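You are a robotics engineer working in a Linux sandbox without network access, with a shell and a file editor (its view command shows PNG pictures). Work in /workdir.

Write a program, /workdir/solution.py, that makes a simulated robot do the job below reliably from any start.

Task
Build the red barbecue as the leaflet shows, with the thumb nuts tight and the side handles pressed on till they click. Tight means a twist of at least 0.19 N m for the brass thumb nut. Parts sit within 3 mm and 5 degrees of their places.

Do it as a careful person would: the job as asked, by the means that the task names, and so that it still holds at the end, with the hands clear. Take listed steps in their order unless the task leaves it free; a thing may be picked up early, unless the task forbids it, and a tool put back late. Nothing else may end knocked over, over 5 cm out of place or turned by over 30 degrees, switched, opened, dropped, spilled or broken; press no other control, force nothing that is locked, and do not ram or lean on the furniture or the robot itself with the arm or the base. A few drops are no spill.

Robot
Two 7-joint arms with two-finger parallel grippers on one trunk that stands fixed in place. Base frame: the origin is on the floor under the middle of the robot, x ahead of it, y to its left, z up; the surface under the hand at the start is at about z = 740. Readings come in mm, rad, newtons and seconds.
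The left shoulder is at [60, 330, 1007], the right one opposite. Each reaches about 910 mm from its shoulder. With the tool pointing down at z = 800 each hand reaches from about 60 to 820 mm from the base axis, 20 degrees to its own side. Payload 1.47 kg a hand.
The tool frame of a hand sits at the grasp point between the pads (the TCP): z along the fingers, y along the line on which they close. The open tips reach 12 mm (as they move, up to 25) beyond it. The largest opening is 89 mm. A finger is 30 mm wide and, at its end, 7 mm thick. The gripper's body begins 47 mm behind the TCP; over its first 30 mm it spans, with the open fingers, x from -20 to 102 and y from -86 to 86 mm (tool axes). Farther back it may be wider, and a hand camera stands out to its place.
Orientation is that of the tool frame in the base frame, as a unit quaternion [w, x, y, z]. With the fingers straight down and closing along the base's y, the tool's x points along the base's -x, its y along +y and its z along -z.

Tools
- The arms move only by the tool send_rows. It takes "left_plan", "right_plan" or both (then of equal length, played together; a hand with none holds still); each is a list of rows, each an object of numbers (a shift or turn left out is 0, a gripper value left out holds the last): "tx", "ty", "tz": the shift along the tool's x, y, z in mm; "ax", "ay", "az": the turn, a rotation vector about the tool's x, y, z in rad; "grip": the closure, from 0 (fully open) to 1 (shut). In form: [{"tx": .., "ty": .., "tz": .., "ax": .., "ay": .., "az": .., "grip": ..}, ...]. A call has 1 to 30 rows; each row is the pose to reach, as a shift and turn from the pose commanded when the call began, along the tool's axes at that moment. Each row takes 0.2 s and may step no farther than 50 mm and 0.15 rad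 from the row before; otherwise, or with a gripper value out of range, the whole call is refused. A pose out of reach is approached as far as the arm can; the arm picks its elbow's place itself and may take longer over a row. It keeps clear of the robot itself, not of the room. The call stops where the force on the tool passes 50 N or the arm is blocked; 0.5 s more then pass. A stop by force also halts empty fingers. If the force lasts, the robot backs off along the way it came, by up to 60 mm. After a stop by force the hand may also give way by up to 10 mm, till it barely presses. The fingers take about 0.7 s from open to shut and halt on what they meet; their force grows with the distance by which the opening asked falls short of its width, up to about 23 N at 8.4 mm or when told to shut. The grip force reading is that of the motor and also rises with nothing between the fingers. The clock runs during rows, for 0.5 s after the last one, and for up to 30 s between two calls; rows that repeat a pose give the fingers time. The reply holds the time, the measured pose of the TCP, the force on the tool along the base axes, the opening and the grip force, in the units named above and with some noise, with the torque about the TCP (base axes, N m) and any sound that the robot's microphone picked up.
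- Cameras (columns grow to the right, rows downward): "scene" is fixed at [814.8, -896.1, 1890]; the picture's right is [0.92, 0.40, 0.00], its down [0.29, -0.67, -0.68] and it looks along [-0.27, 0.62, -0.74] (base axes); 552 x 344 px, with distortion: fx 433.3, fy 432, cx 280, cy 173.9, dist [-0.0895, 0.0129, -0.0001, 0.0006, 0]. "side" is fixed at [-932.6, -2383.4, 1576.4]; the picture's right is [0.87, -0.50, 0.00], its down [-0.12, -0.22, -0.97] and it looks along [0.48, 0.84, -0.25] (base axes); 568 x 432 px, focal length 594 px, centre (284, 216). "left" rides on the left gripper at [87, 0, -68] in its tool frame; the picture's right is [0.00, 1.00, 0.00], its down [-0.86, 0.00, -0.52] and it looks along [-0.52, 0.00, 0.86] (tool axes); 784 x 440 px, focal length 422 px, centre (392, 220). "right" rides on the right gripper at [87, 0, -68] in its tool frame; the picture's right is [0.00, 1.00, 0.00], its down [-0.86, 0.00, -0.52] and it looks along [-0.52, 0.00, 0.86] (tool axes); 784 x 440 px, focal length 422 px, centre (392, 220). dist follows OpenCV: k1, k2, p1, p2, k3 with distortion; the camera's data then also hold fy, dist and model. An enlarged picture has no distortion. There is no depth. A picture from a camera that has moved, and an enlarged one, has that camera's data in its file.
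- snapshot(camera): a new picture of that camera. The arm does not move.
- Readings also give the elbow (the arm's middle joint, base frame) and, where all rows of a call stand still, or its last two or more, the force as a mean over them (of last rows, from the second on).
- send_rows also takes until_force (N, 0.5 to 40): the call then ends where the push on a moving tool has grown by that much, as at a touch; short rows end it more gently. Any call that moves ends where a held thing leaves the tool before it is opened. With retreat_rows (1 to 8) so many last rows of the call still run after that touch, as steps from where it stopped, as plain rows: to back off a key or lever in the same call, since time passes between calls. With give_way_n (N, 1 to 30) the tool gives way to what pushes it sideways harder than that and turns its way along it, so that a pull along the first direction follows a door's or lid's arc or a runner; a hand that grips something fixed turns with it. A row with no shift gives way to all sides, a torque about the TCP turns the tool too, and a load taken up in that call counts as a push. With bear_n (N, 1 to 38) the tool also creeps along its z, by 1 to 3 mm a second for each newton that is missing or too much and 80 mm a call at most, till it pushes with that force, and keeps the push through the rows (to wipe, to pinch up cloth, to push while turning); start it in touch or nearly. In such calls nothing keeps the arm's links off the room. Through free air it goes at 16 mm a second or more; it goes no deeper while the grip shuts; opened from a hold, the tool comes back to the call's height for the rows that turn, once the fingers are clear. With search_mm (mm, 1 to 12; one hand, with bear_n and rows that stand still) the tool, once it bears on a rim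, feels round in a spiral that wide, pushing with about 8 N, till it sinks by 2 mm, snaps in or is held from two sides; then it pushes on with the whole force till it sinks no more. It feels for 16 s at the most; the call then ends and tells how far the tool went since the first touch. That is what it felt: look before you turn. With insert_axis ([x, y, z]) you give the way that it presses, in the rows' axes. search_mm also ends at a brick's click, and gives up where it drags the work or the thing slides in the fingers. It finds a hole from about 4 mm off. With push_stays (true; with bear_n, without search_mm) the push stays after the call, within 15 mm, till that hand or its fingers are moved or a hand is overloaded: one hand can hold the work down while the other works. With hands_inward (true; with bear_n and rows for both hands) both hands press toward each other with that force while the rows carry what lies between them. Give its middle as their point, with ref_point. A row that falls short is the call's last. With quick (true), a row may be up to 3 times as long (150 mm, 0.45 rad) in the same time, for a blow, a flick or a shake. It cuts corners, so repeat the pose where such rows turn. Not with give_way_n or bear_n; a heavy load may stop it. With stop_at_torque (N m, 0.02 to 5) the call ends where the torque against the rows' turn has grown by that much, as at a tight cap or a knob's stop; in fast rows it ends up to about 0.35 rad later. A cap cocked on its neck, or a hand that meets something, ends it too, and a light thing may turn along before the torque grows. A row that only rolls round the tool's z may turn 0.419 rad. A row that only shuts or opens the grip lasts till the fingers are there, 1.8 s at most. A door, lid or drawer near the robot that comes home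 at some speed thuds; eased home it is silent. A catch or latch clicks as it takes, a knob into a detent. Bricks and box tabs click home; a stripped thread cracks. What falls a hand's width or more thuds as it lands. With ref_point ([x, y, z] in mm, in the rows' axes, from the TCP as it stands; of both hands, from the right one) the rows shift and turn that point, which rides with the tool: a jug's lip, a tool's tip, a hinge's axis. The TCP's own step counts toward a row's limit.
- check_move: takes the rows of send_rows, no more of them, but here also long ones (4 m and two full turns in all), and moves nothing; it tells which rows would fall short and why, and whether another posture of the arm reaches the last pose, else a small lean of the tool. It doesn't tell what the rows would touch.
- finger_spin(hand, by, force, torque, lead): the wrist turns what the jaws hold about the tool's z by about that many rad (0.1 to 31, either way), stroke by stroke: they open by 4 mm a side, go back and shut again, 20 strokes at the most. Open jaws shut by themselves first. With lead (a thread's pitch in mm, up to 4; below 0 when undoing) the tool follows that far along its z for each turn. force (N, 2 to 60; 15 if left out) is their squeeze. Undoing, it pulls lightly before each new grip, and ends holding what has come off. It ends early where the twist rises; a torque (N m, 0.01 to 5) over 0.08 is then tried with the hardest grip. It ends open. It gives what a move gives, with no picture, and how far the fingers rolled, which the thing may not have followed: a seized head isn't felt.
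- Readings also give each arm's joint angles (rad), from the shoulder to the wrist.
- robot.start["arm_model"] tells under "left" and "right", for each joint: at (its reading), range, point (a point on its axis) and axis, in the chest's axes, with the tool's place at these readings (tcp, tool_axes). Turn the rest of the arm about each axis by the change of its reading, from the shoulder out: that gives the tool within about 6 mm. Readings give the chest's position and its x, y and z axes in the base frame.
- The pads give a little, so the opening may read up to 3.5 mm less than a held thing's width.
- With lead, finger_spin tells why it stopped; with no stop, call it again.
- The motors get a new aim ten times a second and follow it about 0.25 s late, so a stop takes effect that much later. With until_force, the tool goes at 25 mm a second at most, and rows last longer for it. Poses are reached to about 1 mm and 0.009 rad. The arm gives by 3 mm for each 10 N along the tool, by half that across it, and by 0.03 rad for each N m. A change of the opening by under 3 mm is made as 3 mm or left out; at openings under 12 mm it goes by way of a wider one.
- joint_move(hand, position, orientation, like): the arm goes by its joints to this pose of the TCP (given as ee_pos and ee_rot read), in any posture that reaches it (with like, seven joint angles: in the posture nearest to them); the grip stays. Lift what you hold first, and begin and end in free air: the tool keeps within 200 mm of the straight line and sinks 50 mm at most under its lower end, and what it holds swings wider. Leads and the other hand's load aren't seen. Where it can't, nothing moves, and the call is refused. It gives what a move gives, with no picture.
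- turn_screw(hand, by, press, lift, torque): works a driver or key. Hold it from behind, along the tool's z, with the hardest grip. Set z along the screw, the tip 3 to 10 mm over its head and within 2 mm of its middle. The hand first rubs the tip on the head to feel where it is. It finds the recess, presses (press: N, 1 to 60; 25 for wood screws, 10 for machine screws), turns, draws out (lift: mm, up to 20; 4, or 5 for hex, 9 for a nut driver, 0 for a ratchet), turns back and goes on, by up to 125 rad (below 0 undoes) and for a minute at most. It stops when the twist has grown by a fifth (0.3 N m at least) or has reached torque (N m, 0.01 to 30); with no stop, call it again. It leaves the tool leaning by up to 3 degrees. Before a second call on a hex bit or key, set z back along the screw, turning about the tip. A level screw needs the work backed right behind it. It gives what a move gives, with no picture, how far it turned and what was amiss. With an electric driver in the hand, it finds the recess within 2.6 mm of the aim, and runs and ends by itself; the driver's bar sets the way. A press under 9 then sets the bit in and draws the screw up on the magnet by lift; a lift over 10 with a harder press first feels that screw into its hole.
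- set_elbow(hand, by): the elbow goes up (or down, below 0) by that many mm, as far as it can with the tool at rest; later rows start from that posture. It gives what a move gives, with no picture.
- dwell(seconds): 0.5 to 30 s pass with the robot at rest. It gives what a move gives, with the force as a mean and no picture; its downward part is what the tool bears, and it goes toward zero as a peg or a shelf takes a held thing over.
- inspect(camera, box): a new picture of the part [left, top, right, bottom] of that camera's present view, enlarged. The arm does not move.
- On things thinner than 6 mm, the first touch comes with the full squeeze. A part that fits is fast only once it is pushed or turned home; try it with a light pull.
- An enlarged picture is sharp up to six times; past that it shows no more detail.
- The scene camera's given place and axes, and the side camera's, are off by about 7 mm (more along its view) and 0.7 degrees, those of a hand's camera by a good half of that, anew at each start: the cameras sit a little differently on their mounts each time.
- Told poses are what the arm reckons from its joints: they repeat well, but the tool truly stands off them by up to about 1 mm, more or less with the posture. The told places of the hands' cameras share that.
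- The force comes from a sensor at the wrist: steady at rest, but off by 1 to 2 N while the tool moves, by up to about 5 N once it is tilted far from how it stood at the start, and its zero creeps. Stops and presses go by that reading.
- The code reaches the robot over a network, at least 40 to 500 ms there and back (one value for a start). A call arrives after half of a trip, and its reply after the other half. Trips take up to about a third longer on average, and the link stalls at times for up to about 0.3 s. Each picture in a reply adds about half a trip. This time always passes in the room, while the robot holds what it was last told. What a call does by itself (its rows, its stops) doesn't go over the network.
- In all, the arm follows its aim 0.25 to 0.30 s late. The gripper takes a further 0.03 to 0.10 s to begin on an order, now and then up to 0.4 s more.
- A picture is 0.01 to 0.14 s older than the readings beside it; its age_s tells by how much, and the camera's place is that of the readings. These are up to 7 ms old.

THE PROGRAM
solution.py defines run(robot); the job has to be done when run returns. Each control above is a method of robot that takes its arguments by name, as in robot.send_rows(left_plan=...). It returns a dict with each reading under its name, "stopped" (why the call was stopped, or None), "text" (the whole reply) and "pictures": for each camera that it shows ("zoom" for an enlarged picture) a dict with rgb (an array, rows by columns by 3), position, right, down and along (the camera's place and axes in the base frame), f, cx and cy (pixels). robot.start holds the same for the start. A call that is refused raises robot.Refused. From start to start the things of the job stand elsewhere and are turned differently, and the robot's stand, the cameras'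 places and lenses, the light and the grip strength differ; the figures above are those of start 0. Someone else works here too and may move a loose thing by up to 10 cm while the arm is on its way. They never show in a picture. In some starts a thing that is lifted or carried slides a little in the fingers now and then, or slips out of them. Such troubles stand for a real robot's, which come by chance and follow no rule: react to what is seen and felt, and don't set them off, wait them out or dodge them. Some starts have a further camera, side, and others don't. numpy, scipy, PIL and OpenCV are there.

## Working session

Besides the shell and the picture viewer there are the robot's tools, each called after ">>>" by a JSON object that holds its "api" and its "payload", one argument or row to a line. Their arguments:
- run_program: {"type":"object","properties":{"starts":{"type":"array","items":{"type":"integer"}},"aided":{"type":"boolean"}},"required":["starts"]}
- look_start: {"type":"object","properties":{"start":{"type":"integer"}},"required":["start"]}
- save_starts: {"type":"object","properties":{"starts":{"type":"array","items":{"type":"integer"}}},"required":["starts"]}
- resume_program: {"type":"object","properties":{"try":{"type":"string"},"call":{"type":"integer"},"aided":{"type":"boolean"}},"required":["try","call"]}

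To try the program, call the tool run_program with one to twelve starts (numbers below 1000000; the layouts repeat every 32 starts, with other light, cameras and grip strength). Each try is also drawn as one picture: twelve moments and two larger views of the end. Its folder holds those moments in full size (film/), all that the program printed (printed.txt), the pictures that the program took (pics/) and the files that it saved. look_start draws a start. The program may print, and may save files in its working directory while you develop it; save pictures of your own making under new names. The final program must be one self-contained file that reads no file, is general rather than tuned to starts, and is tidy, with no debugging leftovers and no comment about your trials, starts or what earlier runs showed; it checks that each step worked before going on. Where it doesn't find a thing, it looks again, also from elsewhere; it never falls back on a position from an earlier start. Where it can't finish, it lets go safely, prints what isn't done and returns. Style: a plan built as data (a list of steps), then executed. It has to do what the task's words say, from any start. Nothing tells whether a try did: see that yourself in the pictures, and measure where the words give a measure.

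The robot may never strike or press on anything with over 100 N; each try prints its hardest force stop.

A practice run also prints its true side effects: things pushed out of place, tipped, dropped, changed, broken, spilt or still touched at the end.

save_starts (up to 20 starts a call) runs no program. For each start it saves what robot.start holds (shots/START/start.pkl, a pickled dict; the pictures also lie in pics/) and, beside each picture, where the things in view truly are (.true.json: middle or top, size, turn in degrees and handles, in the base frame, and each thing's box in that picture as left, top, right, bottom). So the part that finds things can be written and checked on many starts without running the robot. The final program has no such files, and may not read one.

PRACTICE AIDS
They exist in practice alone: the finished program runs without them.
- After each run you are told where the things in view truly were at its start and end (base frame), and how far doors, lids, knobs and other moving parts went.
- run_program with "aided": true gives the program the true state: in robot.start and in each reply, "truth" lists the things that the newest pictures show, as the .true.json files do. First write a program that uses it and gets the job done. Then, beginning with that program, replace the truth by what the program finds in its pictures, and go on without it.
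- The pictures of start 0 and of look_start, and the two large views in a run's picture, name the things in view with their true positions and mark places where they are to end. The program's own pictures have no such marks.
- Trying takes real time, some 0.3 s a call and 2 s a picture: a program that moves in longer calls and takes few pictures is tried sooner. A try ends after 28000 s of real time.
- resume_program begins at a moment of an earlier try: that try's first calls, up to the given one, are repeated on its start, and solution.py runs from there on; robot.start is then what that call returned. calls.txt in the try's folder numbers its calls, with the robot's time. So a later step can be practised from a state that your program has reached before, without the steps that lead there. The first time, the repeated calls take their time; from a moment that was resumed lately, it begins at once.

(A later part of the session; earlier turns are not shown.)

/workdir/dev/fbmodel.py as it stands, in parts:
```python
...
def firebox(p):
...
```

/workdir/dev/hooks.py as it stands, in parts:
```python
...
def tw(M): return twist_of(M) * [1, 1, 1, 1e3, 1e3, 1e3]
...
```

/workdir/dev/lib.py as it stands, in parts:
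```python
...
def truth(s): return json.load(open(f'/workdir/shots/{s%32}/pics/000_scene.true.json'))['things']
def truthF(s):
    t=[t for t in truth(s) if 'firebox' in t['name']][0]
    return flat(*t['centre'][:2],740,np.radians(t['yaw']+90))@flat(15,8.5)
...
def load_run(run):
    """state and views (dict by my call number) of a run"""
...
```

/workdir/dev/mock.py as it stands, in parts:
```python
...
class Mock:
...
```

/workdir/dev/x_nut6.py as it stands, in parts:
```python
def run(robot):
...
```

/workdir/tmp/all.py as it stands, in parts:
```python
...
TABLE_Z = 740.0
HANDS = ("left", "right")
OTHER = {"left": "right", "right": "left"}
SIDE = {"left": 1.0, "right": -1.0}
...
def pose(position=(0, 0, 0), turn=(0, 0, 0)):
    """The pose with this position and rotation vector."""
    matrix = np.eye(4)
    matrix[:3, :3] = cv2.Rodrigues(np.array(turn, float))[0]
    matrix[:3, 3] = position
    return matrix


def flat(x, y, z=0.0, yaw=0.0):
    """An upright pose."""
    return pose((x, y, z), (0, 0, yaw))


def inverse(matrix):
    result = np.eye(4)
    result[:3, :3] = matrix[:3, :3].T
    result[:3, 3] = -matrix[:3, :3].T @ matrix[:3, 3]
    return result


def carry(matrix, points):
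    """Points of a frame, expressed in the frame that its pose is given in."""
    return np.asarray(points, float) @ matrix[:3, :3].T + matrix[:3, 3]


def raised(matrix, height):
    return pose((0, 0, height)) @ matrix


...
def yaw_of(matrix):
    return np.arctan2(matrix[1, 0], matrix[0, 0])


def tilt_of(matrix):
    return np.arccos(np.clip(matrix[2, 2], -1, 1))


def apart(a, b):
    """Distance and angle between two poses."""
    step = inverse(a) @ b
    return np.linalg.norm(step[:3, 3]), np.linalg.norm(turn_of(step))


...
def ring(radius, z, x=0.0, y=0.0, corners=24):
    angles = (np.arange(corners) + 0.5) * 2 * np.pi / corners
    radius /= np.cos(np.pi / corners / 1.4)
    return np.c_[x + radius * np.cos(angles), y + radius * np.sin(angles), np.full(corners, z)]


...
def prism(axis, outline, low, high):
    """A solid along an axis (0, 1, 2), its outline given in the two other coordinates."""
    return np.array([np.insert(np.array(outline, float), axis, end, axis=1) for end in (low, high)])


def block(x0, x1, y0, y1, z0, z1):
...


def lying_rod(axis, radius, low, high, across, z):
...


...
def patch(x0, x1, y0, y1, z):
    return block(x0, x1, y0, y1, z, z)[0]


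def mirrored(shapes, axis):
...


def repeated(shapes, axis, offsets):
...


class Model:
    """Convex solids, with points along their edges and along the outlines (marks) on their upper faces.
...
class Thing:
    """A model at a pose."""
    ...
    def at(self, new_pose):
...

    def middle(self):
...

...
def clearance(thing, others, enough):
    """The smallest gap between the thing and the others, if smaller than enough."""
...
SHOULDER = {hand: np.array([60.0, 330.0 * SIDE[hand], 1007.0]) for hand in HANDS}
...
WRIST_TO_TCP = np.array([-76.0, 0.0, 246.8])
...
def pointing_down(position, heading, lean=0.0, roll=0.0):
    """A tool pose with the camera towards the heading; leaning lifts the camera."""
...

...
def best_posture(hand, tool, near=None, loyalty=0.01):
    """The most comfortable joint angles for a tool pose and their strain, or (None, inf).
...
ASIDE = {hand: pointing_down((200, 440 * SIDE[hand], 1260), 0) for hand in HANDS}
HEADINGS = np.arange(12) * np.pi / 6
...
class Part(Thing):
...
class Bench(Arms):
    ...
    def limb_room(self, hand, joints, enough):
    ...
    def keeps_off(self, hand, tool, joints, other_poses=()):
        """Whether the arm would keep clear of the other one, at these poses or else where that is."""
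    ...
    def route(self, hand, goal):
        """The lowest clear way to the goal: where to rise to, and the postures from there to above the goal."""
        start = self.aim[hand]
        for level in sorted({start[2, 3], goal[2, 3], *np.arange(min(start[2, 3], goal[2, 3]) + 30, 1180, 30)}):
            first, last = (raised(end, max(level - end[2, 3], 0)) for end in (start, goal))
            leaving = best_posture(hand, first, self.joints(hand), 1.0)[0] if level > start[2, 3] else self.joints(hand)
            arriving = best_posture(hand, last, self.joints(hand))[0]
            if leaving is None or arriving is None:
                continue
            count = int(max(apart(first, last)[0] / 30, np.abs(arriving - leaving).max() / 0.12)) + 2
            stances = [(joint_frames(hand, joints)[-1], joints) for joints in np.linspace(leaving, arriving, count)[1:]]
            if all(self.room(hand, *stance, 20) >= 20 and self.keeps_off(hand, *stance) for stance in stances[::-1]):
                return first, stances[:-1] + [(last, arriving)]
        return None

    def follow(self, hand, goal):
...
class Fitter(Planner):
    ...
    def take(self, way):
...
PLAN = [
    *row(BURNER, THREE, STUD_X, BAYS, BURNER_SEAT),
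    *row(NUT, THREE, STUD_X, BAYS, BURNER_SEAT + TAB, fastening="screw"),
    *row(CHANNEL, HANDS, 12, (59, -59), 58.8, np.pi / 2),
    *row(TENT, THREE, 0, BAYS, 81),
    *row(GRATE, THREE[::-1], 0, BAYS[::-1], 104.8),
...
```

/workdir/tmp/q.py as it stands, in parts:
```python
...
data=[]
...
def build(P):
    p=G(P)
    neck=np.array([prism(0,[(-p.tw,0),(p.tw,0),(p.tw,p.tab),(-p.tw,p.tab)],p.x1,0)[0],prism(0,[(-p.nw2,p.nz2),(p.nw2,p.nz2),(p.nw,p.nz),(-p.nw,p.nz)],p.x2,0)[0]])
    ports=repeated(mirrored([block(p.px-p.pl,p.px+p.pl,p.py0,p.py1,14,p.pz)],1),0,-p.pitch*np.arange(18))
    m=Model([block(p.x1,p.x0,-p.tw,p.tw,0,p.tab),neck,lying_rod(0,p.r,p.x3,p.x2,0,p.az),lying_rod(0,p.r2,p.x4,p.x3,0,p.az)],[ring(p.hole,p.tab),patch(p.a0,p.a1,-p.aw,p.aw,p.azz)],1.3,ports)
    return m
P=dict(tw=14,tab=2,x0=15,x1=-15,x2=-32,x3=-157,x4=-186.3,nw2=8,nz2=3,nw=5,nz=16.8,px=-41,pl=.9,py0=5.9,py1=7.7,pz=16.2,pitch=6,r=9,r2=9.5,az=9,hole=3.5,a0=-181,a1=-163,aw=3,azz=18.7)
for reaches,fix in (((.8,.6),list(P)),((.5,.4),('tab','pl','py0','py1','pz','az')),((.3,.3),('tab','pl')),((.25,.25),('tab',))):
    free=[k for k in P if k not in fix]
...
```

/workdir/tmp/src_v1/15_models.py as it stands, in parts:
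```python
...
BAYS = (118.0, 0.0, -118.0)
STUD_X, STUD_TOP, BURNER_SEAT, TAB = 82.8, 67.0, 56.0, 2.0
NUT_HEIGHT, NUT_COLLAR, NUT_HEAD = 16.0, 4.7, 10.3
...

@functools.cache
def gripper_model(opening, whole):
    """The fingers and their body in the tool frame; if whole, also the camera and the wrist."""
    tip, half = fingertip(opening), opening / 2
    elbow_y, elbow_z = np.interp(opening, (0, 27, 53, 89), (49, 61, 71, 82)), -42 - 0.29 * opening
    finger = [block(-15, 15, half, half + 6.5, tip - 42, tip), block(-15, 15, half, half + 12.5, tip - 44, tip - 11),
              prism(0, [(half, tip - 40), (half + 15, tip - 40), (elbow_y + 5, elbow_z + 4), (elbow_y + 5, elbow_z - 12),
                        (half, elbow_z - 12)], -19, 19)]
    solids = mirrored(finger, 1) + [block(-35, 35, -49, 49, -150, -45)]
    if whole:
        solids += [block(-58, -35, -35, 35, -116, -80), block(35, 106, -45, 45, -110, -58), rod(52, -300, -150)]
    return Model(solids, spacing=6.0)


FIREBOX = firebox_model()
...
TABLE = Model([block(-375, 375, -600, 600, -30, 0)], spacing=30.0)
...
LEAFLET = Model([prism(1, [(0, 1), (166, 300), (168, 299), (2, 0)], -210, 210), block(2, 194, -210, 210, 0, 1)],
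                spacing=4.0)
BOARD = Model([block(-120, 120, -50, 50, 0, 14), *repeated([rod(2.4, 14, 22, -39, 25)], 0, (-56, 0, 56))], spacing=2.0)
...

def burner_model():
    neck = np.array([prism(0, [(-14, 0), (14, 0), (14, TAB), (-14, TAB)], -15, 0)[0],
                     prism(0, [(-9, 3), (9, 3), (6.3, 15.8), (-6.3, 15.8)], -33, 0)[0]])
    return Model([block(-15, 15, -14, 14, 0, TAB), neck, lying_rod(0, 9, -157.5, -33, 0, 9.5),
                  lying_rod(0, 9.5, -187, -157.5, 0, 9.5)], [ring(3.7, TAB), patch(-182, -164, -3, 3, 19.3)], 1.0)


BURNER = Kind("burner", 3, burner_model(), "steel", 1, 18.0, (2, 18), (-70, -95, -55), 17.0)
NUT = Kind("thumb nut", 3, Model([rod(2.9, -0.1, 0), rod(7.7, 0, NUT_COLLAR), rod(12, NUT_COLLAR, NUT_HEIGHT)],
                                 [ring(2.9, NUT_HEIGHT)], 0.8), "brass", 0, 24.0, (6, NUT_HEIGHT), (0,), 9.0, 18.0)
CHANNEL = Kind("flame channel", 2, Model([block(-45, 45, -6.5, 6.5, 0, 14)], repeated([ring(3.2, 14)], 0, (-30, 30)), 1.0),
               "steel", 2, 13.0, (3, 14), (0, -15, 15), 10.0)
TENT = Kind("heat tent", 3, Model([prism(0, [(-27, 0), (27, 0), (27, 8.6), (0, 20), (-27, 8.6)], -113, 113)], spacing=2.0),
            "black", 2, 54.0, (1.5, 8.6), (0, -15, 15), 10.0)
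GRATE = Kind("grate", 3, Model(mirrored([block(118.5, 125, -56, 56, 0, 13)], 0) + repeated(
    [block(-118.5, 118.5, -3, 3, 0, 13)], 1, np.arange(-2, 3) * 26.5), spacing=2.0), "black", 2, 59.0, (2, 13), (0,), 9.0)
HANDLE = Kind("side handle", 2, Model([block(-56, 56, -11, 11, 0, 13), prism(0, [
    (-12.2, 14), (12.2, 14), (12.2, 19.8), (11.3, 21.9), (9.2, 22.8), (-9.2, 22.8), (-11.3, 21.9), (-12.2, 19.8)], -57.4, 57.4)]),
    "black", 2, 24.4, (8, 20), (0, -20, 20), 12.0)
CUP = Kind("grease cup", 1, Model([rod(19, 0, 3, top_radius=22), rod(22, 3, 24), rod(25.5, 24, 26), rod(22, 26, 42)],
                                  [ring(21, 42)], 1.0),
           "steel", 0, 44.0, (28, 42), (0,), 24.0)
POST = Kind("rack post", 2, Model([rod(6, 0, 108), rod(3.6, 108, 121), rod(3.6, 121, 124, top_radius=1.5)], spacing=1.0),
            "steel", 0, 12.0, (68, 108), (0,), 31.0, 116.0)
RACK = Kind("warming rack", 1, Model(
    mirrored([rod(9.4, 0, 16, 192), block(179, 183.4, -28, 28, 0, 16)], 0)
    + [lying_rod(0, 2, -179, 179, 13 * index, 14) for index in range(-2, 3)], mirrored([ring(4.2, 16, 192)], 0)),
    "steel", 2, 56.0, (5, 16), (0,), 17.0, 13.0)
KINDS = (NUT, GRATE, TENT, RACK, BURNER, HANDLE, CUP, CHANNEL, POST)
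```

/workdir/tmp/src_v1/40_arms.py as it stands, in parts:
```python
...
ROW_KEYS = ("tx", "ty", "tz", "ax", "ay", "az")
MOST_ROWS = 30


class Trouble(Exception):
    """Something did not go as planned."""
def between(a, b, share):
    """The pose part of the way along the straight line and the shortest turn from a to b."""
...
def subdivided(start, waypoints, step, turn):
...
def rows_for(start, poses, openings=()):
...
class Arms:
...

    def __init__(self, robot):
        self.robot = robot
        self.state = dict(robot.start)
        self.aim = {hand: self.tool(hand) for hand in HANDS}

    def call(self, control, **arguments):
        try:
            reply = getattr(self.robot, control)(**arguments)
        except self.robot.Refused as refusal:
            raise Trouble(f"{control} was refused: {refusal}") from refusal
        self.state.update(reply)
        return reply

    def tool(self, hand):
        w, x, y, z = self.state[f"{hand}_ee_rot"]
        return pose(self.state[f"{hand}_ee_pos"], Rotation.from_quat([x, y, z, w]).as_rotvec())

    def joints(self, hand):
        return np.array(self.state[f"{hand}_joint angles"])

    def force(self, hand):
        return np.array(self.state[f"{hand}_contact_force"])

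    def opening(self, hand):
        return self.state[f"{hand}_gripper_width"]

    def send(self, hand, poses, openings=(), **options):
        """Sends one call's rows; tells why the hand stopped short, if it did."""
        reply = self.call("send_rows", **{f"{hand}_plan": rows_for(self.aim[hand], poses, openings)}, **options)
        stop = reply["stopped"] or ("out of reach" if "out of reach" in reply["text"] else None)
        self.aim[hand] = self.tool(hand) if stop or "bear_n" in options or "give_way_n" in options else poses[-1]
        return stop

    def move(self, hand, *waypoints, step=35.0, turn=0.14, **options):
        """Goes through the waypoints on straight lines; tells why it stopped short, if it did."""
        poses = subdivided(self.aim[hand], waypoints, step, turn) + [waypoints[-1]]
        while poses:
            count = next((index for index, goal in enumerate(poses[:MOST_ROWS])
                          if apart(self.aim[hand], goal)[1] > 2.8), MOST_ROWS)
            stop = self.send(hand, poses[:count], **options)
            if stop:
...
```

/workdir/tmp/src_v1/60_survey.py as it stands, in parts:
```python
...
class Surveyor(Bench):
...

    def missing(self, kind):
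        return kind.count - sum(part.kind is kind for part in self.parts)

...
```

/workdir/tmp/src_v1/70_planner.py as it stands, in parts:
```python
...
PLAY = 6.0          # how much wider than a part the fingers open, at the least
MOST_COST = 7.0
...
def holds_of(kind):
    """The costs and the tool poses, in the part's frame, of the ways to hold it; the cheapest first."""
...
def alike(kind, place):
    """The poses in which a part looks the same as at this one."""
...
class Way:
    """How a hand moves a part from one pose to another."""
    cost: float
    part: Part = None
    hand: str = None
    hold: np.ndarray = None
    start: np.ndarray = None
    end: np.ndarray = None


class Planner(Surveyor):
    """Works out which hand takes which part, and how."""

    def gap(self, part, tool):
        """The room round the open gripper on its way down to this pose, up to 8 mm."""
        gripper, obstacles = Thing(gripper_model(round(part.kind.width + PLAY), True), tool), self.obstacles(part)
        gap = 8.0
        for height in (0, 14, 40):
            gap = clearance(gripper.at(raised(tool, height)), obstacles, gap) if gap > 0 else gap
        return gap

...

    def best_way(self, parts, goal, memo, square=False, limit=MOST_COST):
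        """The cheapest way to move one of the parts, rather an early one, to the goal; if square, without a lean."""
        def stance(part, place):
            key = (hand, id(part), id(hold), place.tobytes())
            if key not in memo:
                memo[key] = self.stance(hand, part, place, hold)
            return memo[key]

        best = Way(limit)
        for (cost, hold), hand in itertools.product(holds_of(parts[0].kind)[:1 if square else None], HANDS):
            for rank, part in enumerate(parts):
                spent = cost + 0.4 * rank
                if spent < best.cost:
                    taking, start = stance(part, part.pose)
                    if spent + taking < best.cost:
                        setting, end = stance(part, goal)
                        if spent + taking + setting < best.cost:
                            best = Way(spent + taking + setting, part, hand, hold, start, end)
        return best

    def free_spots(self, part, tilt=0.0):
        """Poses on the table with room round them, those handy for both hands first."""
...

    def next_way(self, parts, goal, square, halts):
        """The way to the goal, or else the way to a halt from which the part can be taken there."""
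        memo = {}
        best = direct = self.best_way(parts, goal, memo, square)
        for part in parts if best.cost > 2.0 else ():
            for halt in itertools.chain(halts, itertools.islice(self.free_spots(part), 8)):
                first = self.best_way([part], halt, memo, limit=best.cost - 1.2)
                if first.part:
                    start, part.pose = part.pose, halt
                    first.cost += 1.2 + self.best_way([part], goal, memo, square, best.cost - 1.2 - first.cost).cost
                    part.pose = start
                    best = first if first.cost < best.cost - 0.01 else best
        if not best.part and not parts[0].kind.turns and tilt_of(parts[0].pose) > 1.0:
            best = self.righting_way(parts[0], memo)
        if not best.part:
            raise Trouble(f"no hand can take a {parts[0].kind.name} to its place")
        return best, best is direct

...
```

View /workdir/tmp/a.png

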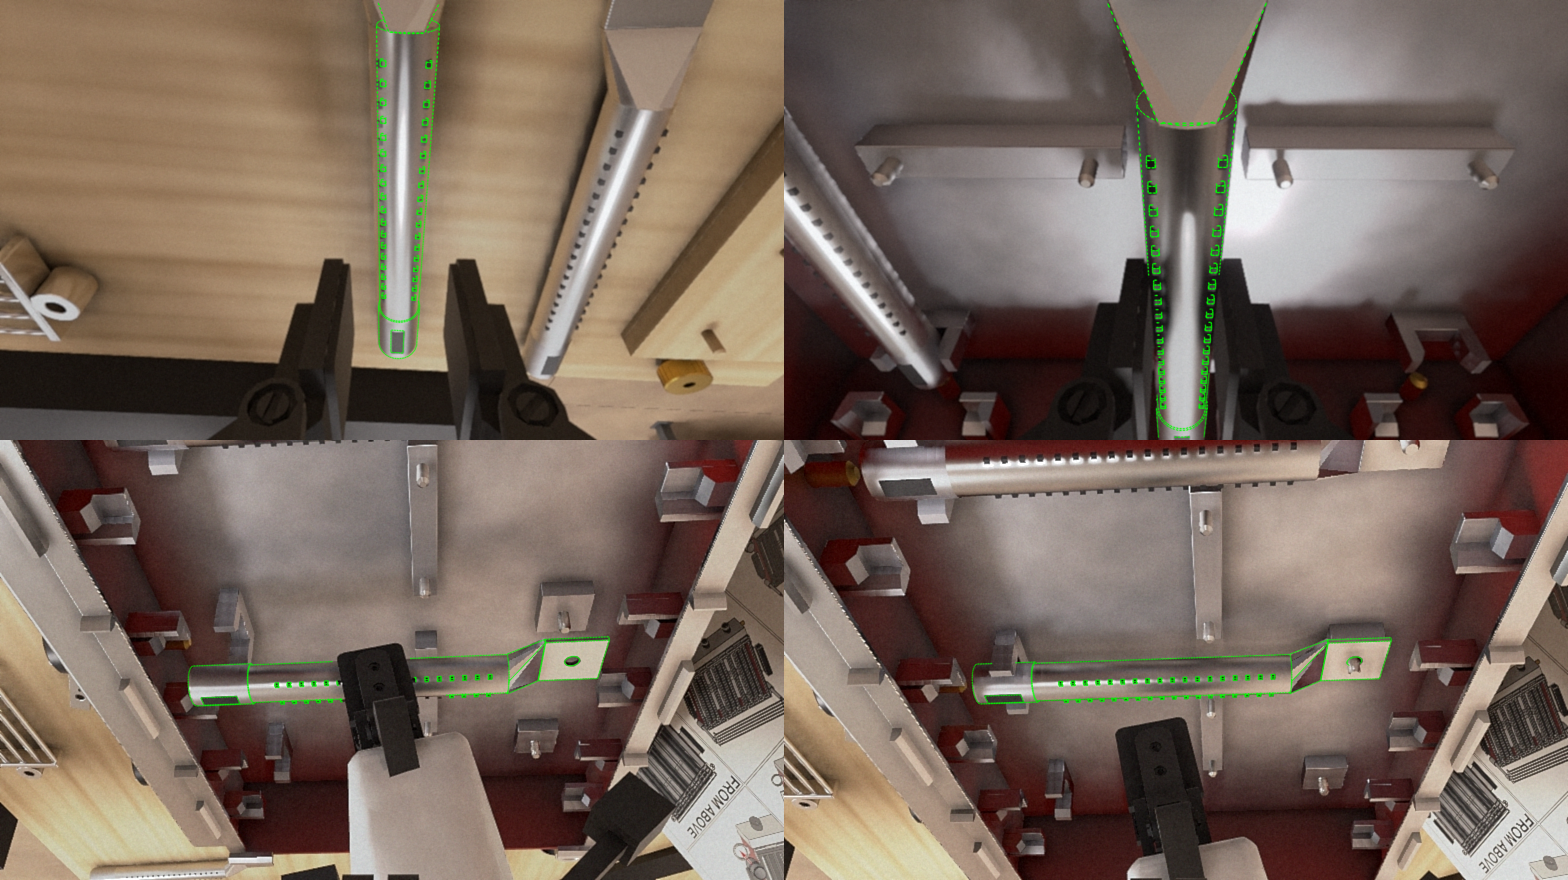

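```bash
cd /workdir && python3 - <<'E'
s=open('tmp/q.py').read()
s=s.replace("prism(0,[(-p.tw,0),(p.tw,0),(p.tw,p.tab),(-p.tw,p.tab)],p.x1,0)[0],prism(0,[(-p.nw2,p.nz2),(p.nw2,p.nz2),(p.nw,p.nz),(-p.nw,p.nz)],p.x2,0)[0]","prism(0,[(-p.tw,0),(p.tw,0),(p.tw+.01,p.tab-.3),(p.tw,p.tab),(-p.tw,p.tab),(-p.tw-.01,p.tab-.3)],p.x1,0)[0],prism(0,[(-5,1.5),(5,1.5),(p.nw2,p.nz2),(p.nw,p.nz),(-p.nw,p.nz),(-p.nw2,p.nz2)],p.x2,0)[0]")
s=s.replace("tab=2,","tab=3,").replace("nw2=8,nz2=3","nw2=9,nz2=10").replace("nz=16.8","nz=17.3").replace("pz=16.2","pz=16.5").replace("x4=-186.3","x4=-186")
s=s.replace("((.25,.25),('tab',))","((.25,.25),('az',))")
s+="\nfor i in (4,6,7,10): print(carry(inverse(S['firebox']),data[i][0][:3,3]).round(2),tw(inverse(S['firebox'])@data[i][0])[3:])\nfor i in (0,1,2): print(data[i][0][2,3],tw(data[i][0])[3:])"
open('tmp/q.py','w').write(s)
E
python3 tmp/q.py
```

```text
 match 0.63
tw=13.92, x0=14.94, x1=-14.70, x2=-32.11, x3=-156.89, x4=-185.87, nw2=9.26, nz2=9.17(±0.2), nw=5.04, nz=17.49, px=-40.98, pitch=5.99, r=9.16, r2=9.74, hole=3.52, a0=-180.69(±0.2), a1=-162.95(±0.2), aw=2.98, azz=18.90 match 0.68
tw=13.83, x0=14.94, x1=-14.70, x2=-32.11, x3=-156.91, x4=-185.92, nw2=9.32, nz2=9.37(±0.2), nw=5.07, nz=17.68, px=-40.99, py0=5.76, py1=7.61, pz=16.68, pitch=5.99, r=9.16, r2=9.75, az=9.28, hole=3.50, a0=-180.68(±0.2), a1=-162.92(±0.2), aw=2.98, azz=19.28 match 0.70
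tw=13.81, tab=2.70, x0=14.95, x1=-14.70, x2=-32.13, x3=-156.94, x4=-185.97, nw2=9.34, nz2=9.34(±0.2), nw=5.07, nz=17.62, px=-41.01, pl=0.88, py0=5.75, py1=7.61, pz=16.62, pitch=5.99, r=9.16, r2=9.76, hole=3.46, a0=-180.69(±0.2), a1=-162.93(±0.2), aw=2.97, azz=19.35 match 0.70
[np.float64(0.55)]
[np.float64(0.68), np.float64(0.79)]
[np.float64(0.67), np.float64(0.78)]
[ 82.26 118.18  56.3 ] [-15.11   0.28   0.33]
[82.77 -0.52 56.16] [-4.14  0.22 -2.57]
[  82.36 -117.42   56.  ] [-16.63   1.28   2.44]
[  82.41 -117.45   56.08] [-10.71   0.83   7.08]
743.2847986969383 [  4.24  -8.92 162.51]
729.8408835142546 [-103.82   49.36   91.47]
737.1061326258867 [-110.69   -1.63  134.44]
```

```bash
cd /workdir && python3 - <<'E'
def sub(path, old, new, count=1):
    s=open(path).read(); assert old in s,(path,old); open(path,'w').write(s.replace(old,new,count))
m='src/15_models.py'
s=open(m).read(); a=s.index('def burner_model'); b=s.index('BURNER = Kind')
s=s[:a]+'''def burner_model():
    def section(x, half):
        return prism(0, half + [(-y, z) for y, z in half[::-1]], x, x)[0]

    neck = np.array([section(-14.8, [(13.9, 0), (14, 2.7), (13.9, TAB)]), section(-32.1, [(5, 1.5), (9.3, 9.4), (5, 17.7)])])
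    ports = repeated(mirrored([block(-41.9, -40.1, 5.8, 7.6, 14, 16.7)], 1), 0, -6 * np.arange(18))
    return Model([block(-14.8, 15, -14, 14, 0, TAB), neck, lying_rod(0, 9.1, -157, -32.1, 0, 9.4),
                  lying_rod(0, 9.6, -186, -157, 0, 9.4)], [ring(3.5, TAB), patch(-181, -163, -3, 3, 19.4)], 1.3, ports)


'''+s[b:]
s=s.replace("82.8, 67.0, 56.0, 2.0","82.6, 67.0, 56.0, 3.0").replace('"black", 2, 24.4, (8, 20), (0, -20, 20), 12.0)','"black", 2, 24.4, (10, 20), (0, -20, 20, -40, 40), 12.0)')
s=s.replace('"steel", 2, 13.0, (3, 14), (0, -15, 15), 10.0)','"steel", 2, 13.0, (3, 14), (0, -15, 15, -30, 30), 10.0)')
open(m,'w').write(s)

a='src/40_arms.py'
sub(a,'''        reply = self.call("send_rows", **{f"{hand}_plan": rows_for(self.aim[hand], poses, openings)}, **options)
        stop = reply["stopped"] or ("out of reach" if "out of reach" in reply["text"] else None)
        self.aim[hand] = self.tool(hand) if stop or "bear_n" in options or "give_way_n" in options else poses[-1]
        return stop
''','''        start = self.aim[hand]
        reply = self.call("send_rows", **{f"{hand}_plan": rows_for(start, poses, openings)}, **options)
        stop = reply["stopped"] or ("out of reach" if "out of reach" in reply["text"] else None)
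        tool, self.aim[hand] = self.tool(hand), poses[-1]
        if stop:
            self.aim[hand] = min(subdivided(start, poses, 0.3, 0.004), key=lambda passed: np.dot(apart(passed, tool), (1, 80)))
        elif "bear_n" in options:
            sunk = (inverse(poses[-1]) @ tool)[2, 3] + GIVE * options["bear_n"]
            self.aim[hand] = poses[-1] @ flat(0, 0, sunk)
        if "search_mm" in options or (stop and apart(self.aim[hand], tool)[0] > 3):
            self.aim[hand] = tool
        return stop
''')
sub(a,"MOST_ROWS = 30\n","MOST_ROWS = 30\nGIVE = 0.35         # how far the arm gives for each newton along the tool\n")

p='src/70_planner.py'
s=open(p).read()
s=s.replace('''@functools.cache
def spins(count):''','''@functools.cache
def presses_of(kind):
    """The costs and the tool poses, in the part's frame, that have the shut fingertips on the middle of its top."""
    top, presses = np.r_[(kind.model.low + kind.model.high)[:2] / 2, kind.model.high[2]], []
    for lean, heading in itertools.product((0, 0.25, -0.25, 0.5, -0.5, 0.75, 1.0), HEADINGS):
        tool = pointing_down((0, 0, 0), heading, lean)
        corners = carry(tool, gripper_model(0, False).corners)
        presses.append((0.6 * abs(lean), pose(top - corners[corners[:, 2] < corners[:, 2].min() + 0.5].mean(0)) @ tool))
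    return presses


@functools.cache
def spins(count):''')
s=s.replace('''    end: np.ndarray = None

''','''    end: np.ndarray = None
    dragged: bool = False

''',1)
a=s.index('    def gap(self'); b=s.index('    def best_way(')
s=s[:a]+'''    def __init__(self, robot):
        super().__init__(robot)
        self.misses = []        # tool poses at which the fingers failed to take a part

    def gap(self, part, tool, opening):
        """The room round the gripper on its way down to this pose, up to 8 mm."""
        gripper, obstacles = Thing(gripper_model(round(opening), True), tool), self.obstacles(part)
        gap = 8.0
        for height in (0, 14, 40):
            gap = clearance(gripper.at(raised(tool, height)), obstacles, gap) if gap > 0 else gap
        return gap

    def effort(self, hand, part, tool, opening, limit):
        """The cost of working on the part with the tool at this pose; inf if that can't be done within the limit."""
        joints, strain = best_posture(hand, tool)
        extra = max(-SIDE[hand] * tool[1, 3], 0) / 500 + 1.5 * sum(
            np.dot(apart(tool, miss), (1, 50)) < 12 for miss in self.misses)
        if strain + extra >= limit:
            return np.inf
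        above, strain_above = best_posture(hand, raised(tool, 90), joints, 0.1)
        if (above is None or self.limb_room(hand, joints, 15) < 15
                or not self.keeps_off(hand, raised(tool, 90), above, [ASIDE[OTHER[hand]]])):
            return np.inf
        gap = self.gap(part, tool, opening)
        return max(strain, strain_above) + 0.02 * (8 - gap) ** 2 + extra if gap > 0.5 else np.inf

    def stance(self, hand, part, place, hold):
        """The least cost of holding the part at this place, and its pose for that."""
        kind = part.kind
        on_stud = kind is NUT and place[2, 3] > TABLE_Z + BURNER_SEAT and tilt_of(place) < 0.01
        places = alike(kind, place)[::12 if on_stud else 1]
        tools = places @ hold
        lowest = (tools[:, 2, :3] @ gripper_model(round(kind.width), True).corners.T).min(1) + tools[:, 2, 3]
        handy = ((tools[:, 2, 2] < 0.1) & (np.abs(tools[:, 2, 1]) < 0.6) & (lowest > TABLE_Z + 0.8)
                 & (np.linalg.norm(tools[:, :3, 3] - WRIST_TO_TCP[2] * tools[:, :3, 2] - SHOULDER[hand], axis=1) < 730))
        best = (np.inf, None)
        for turned in sorted(places[handy], key=lambda turned: best_posture(hand, turned @ hold)[1]):
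            cost = self.effort(hand, part, turned @ hold, kind.width + PLAY, best[0])
            best = (cost, turned) if cost < best[0] else best
        return best

'''+s[b:]
a=s.index('    def next_way(')
s=s[:a]+'''    def halting_way(self, parts, goal, square, halts, memo, limit):
        """The way to a halt from which the part can be taken on to the goal."""
        best = Way(limit)
        for part in parts:
            for halt in itertools.chain(halts, itertools.islice(self.free_spots(part), 8)):
                first = self.best_way([part], halt, memo, limit=best.cost - 1.2)
                if first.part:
                    start, part.pose = part.pose, halt
                    first.cost += 1.2 + self.best_way([part], goal, memo, square, best.cost - 1.2 - first.cost).cost
                    part.pose = start
                    best = first if first.cost < best.cost - 0.01 else best
        return best

    def slides_of(self, part):
        """The lengths and the ends of the straight ways over the table that are free for a part, the shortest first."""
        obstacles, slides = self.obstacles(part), []
        for heading in np.arange(24) * np.pi / 12 + yaw_of(self.table.pose):
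            for length in np.arange(15, 260, 15):
                moved = part.at(pose((length * np.cos(heading), length * np.sin(heading), 0)) @ part.pose)
                if not self.over_table(moved.middle(), 35) or clearance(moved, obstacles, 4) < 4:
                    break
                slides.append((length, moved.pose))
        return sorted(slides, key=lambda slide: slide[0])

    def dragging_way(self, part):
        """The way to drag a part, with the fingertips on its top, to where it is easy to take."""
        def ease(place, limit):
            return min([limit] + [cost + self.stance(hand, part, place, hold)[0] for cost, hold in plain for hand in HANDS])

        plain = [(cost, hold) for cost, hold in holds_of(part.kind) if cost < 1][::9]
        best = Way(ease(part.pose, MOST_COST) - 1.0)
        for length, end in self.slides_of(part):
            spent = length / 120 + (ease(end, best.cost) if length / 120 < best.cost else 0)
            for (cost, press), hand in itertools.product(presses_of(part.kind), HANDS):
                worst, limit = 0, (best.cost - spent) * 3 - cost
                for share in np.linspace(0, 1, length // 40 + 2):
                    if worst < limit:
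                        worst = max(worst, self.effort(hand, part, between(part.pose, end, share) @ press, 0, limit))
                if worst < limit:
                    best = Way(spent + (cost + worst) / 3, part, hand, press, part.pose, end, True)
        return best

    def righting_way(self, part, memo):
        """The way to turn a round part so far that it falls from its head on its side, or from its side on its foot."""
        best = Way(2 * MOST_COST)
        for halt in itertools.islice(self.free_spots(part, 1.83 if tilt_of(part.pose) > 2.2 else 0.26), 16):
            way = self.best_way([part], halt, memo, limit=best.cost)
            best = way if way.part else best
        return best

    def next_way(self, parts, goal, square, halts):
        """The way to the goal or else one that makes that easier, and whether it leads to the goal."""
        memo = {}
        best = direct = self.best_way(parts, goal, memo, square)
        if best.cost > 2.0:
            way = self.halting_way(parts, goal, square, halts, memo, best.cost)
            best = way if way.part else best
        for part in parts:
            lying = part.pose[2, 3] < TABLE_Z + 3 and tilt_of(part.pose) < 0.1
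            if lying and best.cost > 3.5 and not best.dragged:
                way = self.dragging_way(part)
                best = way if way.part else best
            if not best.part and not part.kind.turns and tilt_of(part.pose) > 1.0:
                best = self.righting_way(part, memo)
        if not best.part:
            raise Trouble(f"no hand can take a {parts[0].kind.name} to its place")
        return best, best is direct
'''
open(p,'w').write(s)

v='src/60_survey.py'
sub(v,'''    def missing(self, kind):''','''    def over_table(self, points, margin):
        return (np.abs(carry(inverse(self.table.pose), points)[..., :2]) < TABLE.high[:2] - margin).all(-1)

    def missing(self, kind):''')
E
cat > tmp/plan32.py <<'E'
import sys; sys.path.insert(0,'/workdir/dev')
from lib import *
from mock import Mock
KT={'burner':BURNER,'tent':TENT,'grate':GRATE,'channel':CHANNEL,'post':POST,'rack':RACK,'cup':CUP}
def bench(s):
    b=Planner(Mock())
    if isinstance(s,str):
        S,W=load_run(s); K={k.name:k for k in KINDS}
        b.firebox=Thing(FIREBOX,S['firebox']); b.table=Thing(TABLE,S['table']); b.leaflet=Thing(LEAFLET,S['leaflet']); b.board=Thing(BOARD,S['board']); b.parts=[Part(K[n].model,T,K[n],m) for n,T,m in S['parts']]; return b
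    Fb=truthF(s); b.firebox=Thing(FIREBOX,Fb); T=truth(s); posts=[]
    for t in T:
        k=next((K for n,K in KT.items() if n in t['name']),None)
        if k is None: continue
        yaw=np.radians(t['yaw']+(0 if k in (CHANNEL,RACK) else 90)); mid=(k.model.low+k.model.high)/2*(1,1,0)
        b.parts.append(Part(k.model,flat(*t['centre'][:2],744 if k is POST else 740,yaw)@pose(-mid),k))
    b.table=Thing(TABLE,flat(Fb[0,3]+25,Fb[1,3],740)); b.leaflet=Thing(LEAFLET,b.table.pose@flat(140,0))
    return b
if __name__=='__main__':
  for s in sys.argv[1:]:
    b=bench(s if '_' in s else int(s)); line=[]; t00=time.time()
    for k,st in enumerate(PLAN):
        if st.kind in (NUT,HANDLE) and '_' not in s: continue
        goal=b.firebox.pose@st.seat; t0=time.time(); out=''; hard=False
        for leg in range(4):
            parts=sorted((p for p in b.parts if p.kind is st.kind and not p.mounted),key=lambda part: -part.middle()[1] * st.seat[1, 3])
            halts=[b.firebox.pose@o.seat for o in PLAN[k+1:] if o.kind is st.kind and not o.fastening]
            try: w,direct=b.next_way(parts,goal,st.fastening=='screw',halts)
            except (Trouble,IndexError) as e:
                out+=' FAIL'+str([carry(inverse(b.firebox.pose),p.middle())[:2].round() for p in parts]); hard=True
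                if parts: parts[0].pose=goal; parts[0].mounted=True
                break
            T=w.start@w.hold; out+=f' {w.hand[0]}{w.cost:.1f}/{np.arcsin(T[2,0]):.1f}'+(f' drag {(w.end-w.start)[:2,3].round()}' if w.dragged else '' if direct else f' via {w.end[:3,3].round()}'); hard|=w.cost>2.5 or not direct
            w.part.pose=w.end
            if direct: w.part.mounted=True; break
        if hard: line.append(st.name+out+' (%.0fs)'%(time.time()-t0))
    print(s,'%.0fs'%(time.time()-t00),' | '.join(line),flush=True)
E
(python3 tmp/plan32.py 0 2 4 7 9 13 16 17 18 19 014_start96 014_start97 014_start98 > tmp/o1.txt 2>&1 &  python3 tmp/plan32.py 20 21 22 23 24 25 28 29 30 31 014_start101 014_start102 014_start103 > tmp/o2.txt 2>&1; wait); cat tmp/o1.txt tmp/o2.txt
```

```text
0 17s warming rack r1.1/-0.2 drag [-30. -52.] l0.4/-0.1 (10s)
2 12s right burner r3.0/0.0 (2s) | right heat tent r1.2/0.8 drag [-105.    0.] r0.2/0.0 (1s)
4 17s right flame channel FAIL[array([-196.,  128.])] (7s) | right heat tent r1.0/0.5 drag [-105.    0.] r0.1/0.0 (1s)
7 11s right heat tent r0.6/0.2 drag [-45.   0.] r0.1/0.0 (2s)
9 20s right flame channel l1.4/0.7 drag [   0. -135.] r0.5/0.0 (11s)
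13 9s right heat tent r1.8/0.5 drag [ -90. -156.] r0.2/0.0 (1s)
16 20s left flame channel r1.3/0.8 drag [-39.  22.] l0.9/0.0 (13s) | right flame channel l3.2/0.9 (1s)
17 13s warming rack l0.5/0.0 drag [-21. -21.] l0.2/0.0 (4s)
18 10s right heat tent r0.6/0.2 drag [-60.   0.] r0.1/0.0 (1s)
19 9s right heat tent r1.3/0.8 drag [-135.    0.] r0.1/0.0 (2s)
014_start96 31s right thumb nut r3.2/-0.7 via [313. -72. 740.] l0.4/0.0 (7s) | left side handle l2.5/-0.5 (2s) | right side handle l0.7/0.5 drag [-52. -30.] l1.0/-0.0 (3s) | warming rack r1.1/-0.3 drag [-30. -52.] l0.4/-0.1 (10s)
014_start97 29s left thumb nut r1.6/0.0 via [364.  -4. 740.] l0.4/0.0 (5s) | middle thumb nut FAIL[array([-272., -545.]), array([-367., -517.])] (7s) | right side handle l1.1/0.5 drag [-120.    0.] l2.2/0.6 (8s)
014_start98 21s middle thumb nut r2.1/-0.1 via [ 340. -149.  740.] l0.6/0.0 (7s) | right heat tent r1.2/0.8 drag [-116.  -31.] r0.1/0.0 (2s)
20 22s right flame channel r3.6/1.0 drag [  -0. -195.] l1.7/0.5 (16s)
21 29s right flame channel l1.1/0.0 drag [-15. -26.] r1.2/-0.2 (11s) | right heat tent r1.9/0.8 drag [-78. -45.] r0.8/0.6 (1s) | left rack post r1.4/0.0 via [402.  -0. 740.] l0.2/0.1 (12s)
22 14s grease cup r1.1/1.0 drag [-91. -52.] r0.2/0.0 (8s)
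23 20s right flame channel l0.9/1.0 drag [-39. -22.] l0.6/0.0 (14s)
24 11s warming rack l0.4/0.0 drag [-43. -12.] l0.3/0.1 (4s)
25 10s right heat tent r0.4/0.2 drag [-30.   0.] r0.1/0.0 (2s)
28 9s warming rack l2.7/-0.6 (1s)
29 15s warming rack l0.3/0.0 drag [-30.   0.] l0.5/-0.2 (5s)
30 13s warming rack l0.2/0.0 drag [-11. -11.] l0.6/-0.4 (4s)
31 16s right flame channel l0.5/0.0 drag [-14.   4.] l0.6/0.0 (8s)
014_start101 11s 
014_start102 56s left thumb nut r2.3/-0.1 via [351. -74. 740.] l0.6/0.0 (21s) | middle thumb nut r2.7/-0.4 via [ 303. -221.  740.] l0.7/0.0 (12s) | right thumb nut r3.2/-0.6 via [ 303. -221.  740.] r0.7/0.0 (11s)
014_start103 12s right flame channel FAIL[] (0s) | right heat tent r0.6/0.2 drag [-45.   0.] r0.1/-0.0 (2s)
```

```bash
cd /workdir && cat > tmp/q.py <<'E'
import sys; sys.path.insert(0,'/workdir/tmp')
from plan32 import *
b=bench('014_start97')
for p in b.parts:
    if p.kind is NUT:
        print(p.pose[:3,3].round(1)); 
        print([(h,round(b.stance(h,p,p.pose,holds_of(NUT)[0][1])[0],2)) for h in HANDS])
for k in (3,4,5): print([(h,round(b.stance(h,p,b.firebox.pose@PLAN[k].seat,holds_of(NUT)[0][1])[0],2)) for h in HANDS])
p=[p for p in b.parts if p.kind is NUT][0]
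for k in (3,4,5):
  for h in HANDS:
    for a in (0,np.pi):
        T=b.firebox.pose@PLAN[k].seat@flat(0,0,0,a)@holds_of(NUT)[0][1]; print(k,h,round(a),round(best_posture(h,T)[1],2),round(best_posture(h,raised(T,90))[1],2),round(b.gap(p,T,30),1))
b=bench(4); ch=[p for p in b.parts if p.kind is CHANNEL]; I=inverse(b.firebox.pose)
for p in b.parts: 
    if p.kind in (CHANNEL,RACK): print(p.kind.name,(I@p.pose)[:2,3].round(),round(yaw_of(I@p.pose),2))
p=min(ch,key=lambda p:abs((I@p.pose)[1,3]-128))
print(len(b.slides_of(p)))
for c,pr in presses_of(CHANNEL):
    T=p.pose@pr; g=b.gap(p,T,0)
    if g>0: print(round(c,2),T[:3,2].round(2),round(g,1),[round(best_posture(h,T)[1],2) for h in HANDS],[round(b.effort(h,p,T,0,99),2) for h in HANDS])
E
python3 tmp/q.py
```

```text
[ 638.2 -296.8  746.8]
[('left', inf), ('right', np.float64(0.02))]
[ 360.9 -570.3  754. ]
[('left', inf), ('right', np.float64(0.12))]
[ 264.5 -547.7  739.6]
[('left', inf), ('right', np.float64(0.75))]
[('left', np.float64(0.39)), ('right', inf)]
[('left', inf), ('right', inf)]
[('left', inf), ('right', np.float64(0.39))]
3 left 0 0.0 0.0 4.4
3 left 3 0.11 0.12 4.4
3 right 0 inf inf 4.4
3 right 3 inf inf 4.4
4 left 0 0.24 inf 4.4
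4 left 3 0.33 inf 4.4
4 right 0 0.07 inf 4.4
4 right 3 0.21 inf 4.4
5 left 0 inf inf 4.4
5 left 3 inf inf 4.4
5 right 0 0.0 0.0 4.4
5 right 3 0.18 0.19 4.4
flame channel [-196.  128.] -1.57
flame channel [-290. -242.] 1.5
warming rack [-259.   30.] -1.55
146
0.6 [ 0.42 -0.73 -0.54] 1.7 [np.float64(0.36), inf] [np.float64(1.59), inf]
0.6 [ 0.42  0.73 -0.54] 1.7 [np.float64(0.08), np.float64(0.0)] [np.float64(0.92), np.float64(1.19)]
```

```bash
cd /workdir && python3 - <<'E'
def sub(path, old, new, count=1):
    s=open(path).read(); assert old in s,(path,old); open(path,'w').write(s.replace(old,new,count))
p='src/70_planner.py'
sub(p,'''        """The room round the gripper on its way down to this pose, up to 8 mm."""''','''        """The room round the gripper on its way to this pose, up to 8 mm; open, it comes from above, shut from behind."""''')
sub(p,'''        for height in (0, 14, 40):
            gap = clearance(gripper.at(raised(tool, height)), obstacles, gap) if gap > 0 else gap
''','''        for height in (0, 14, 40):
            before = raised(tool, height) if opening else tool @ flat(0, 0, -height)
            gap = clearance(gripper.at(before), obstacles, gap) if gap > 0 else gap
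''')
sub(p,"holds_of(parts[0].kind)[:1 if square else None]","holds_of(parts[0].kind)[:7 if square else None]")
sub(p,"if square, without a lean.","if square, with little lean.")
E
(python3 tmp/plan32.py 4 9 16 19 20 014_start97 > tmp/o1.txt 2>&1 &  python3 tmp/plan32.py  21 23 31 014_start96 > tmp/o2.txt 2>&1; wait); cat tmp/o1.txt tmp/o2.txt
cat > tmp/q.py <<'E'
import sys; sys.path.insert(0,'/workdir/tmp')
from plan32 import *
for s in (19,1,26,22):
  b=bench(s); p=Part(NUT.model,flat(400,-100,740),NUT)
  print(s,[[min(round(b.stance(h,p,b.firebox.pose@PLAN[k].seat,H)[0],2) for h in HANDS) for c,H in holds_of(NUT)[:7]] for k in (4,)])
import cProfile; b=bench(4)
for p in b.parts:
    if p.kind is BURNER: p.pose=b.firebox.pose@PLAN[0].seat; p.mounted=True
ch=[p for p in b.parts if p.kind is CHANNEL]; I=inverse(b.firebox.pose); p=min(ch,key=lambda p:abs((I@p.pose)[1,3]-128))
cProfile.run("b.next_way([p],b.firebox.pose@PLAN[7].seat,False,[])",'tmp/prof')
import pstats; pstats.Stats('tmp/prof').sort_stats('cumtime').print_stats(14)
E
python3 tmp/q.py | cut -c1-170
```

```text
4 19s right flame channel FAIL[array([-196.,  128.])] (9s) | right heat tent r1.0/0.5 drag [-105.    0.] r0.1/0.0 (2s)
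9 22s right flame channel l1.4/0.5 drag [   0. -135.] r0.5/0.0 (12s)
16 23s left flame channel r1.2/0.8 drag [-39.  22.] l0.9/0.0 (15s) | right flame channel l3.2/0.9 (1s)
19 10s right heat tent r1.3/0.8 drag [-135.    0.] r0.1/0.0 (3s)
20 22s right flame channel r2.4/1.0 drag [  -0. -240.] l0.5/0.0 (15s)
014_start97 30s right side handle l1.1/0.5 drag [-120.    0.] l2.2/0.6 (17s)
21 32s right flame channel l1.1/0.0 drag [-15. -26.] r1.2/-0.2 (13s) | right heat tent r1.9/0.8 drag [-78. -45.] r0.8/0.6 (2s) | left rack post r1.4/0.0 via [402.  -0. 740.] l0.2/0.1 (13s)
23 23s right flame channel l0.8/0.8 drag [-39. -22.] l0.6/0.0 (15s)
31 17s right flame channel l0.5/0.0 drag [-14.   4.] l0.6/0.0 (8s)
014_start96 44s right thumb nut r3.2/-0.7 via [313. -72. 740.] l0.4/0.0 (14s) | left side handle l2.5/-0.5 (2s) | right side handle l0.7/0.5 drag [-52. -30.] l1.0/-0.0 (3s) | warming rack r1.0/-0.3 drag [-30. -52.] l0.4/-0.1 (14s)
19 [[inf, inf, inf, np.float64(0.75), np.float64(0.61), np.float64(0.96), np.float64(0.89)]]
1 [[inf, np.float64(0.61), np.float64(0.49), np.float64(0.56), np.float64(0.47), np.float64(0.97), np.float64(0.89)]]
26 [[inf, np.float64(0.57), np.float64(0.49), np.float64(0.55), np.float64(0.48), np.float64(0.96), np.float64(0.89)]]
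22 [[np.float64(0.37), np.float64(0.57), np.float64(0.48), np.float64(0.56), np.float64(0.48), np.float64(0.97), np.float64(0.89)]]Traceback (most recent call last):
  File "/workdir/tmp/q.py", line 10, in <module>
    cProfile.run("b.next_way([p],b.firebox.pose@PLAN[7].seat,False,[])",'tmp/prof')
    ~~~~~~~~~~~~^^^^^^^^^^^^^^^^^^^^^^^^^^^^^^^^^^^^^^^^^^^^^^^^^^^^^^^^^^^^^^^^^^^
    return _pyprofile._Utils(Profile).run(statement, filename, sort)
           ~~~~~~~~~~~~~~~~~~~~~~~~~~~~~~^^^^^^^^^^^^^^^^^^^^^^^^^^^
    prof.run(statement)
    ~~~~~~~~^^^^^^^^^^^
    return self.runctx(cmd, dict, dict)
           ~~~~~~~~~~~^^^^^^^^^^^^^^^^^
    exec(cmd, globals, locals)
    ~~~~^^^^^^^^^^^^^^^^^^^^^^
  File "<string>", line 1, in <module>
  File "/workdir/tmp/all.py", line 1484, in next_way
    raise Trouble(f"no hand can take a {parts[0].kind.name} to its place")
lib.Trouble: no hand can take a flame channel to its place
```

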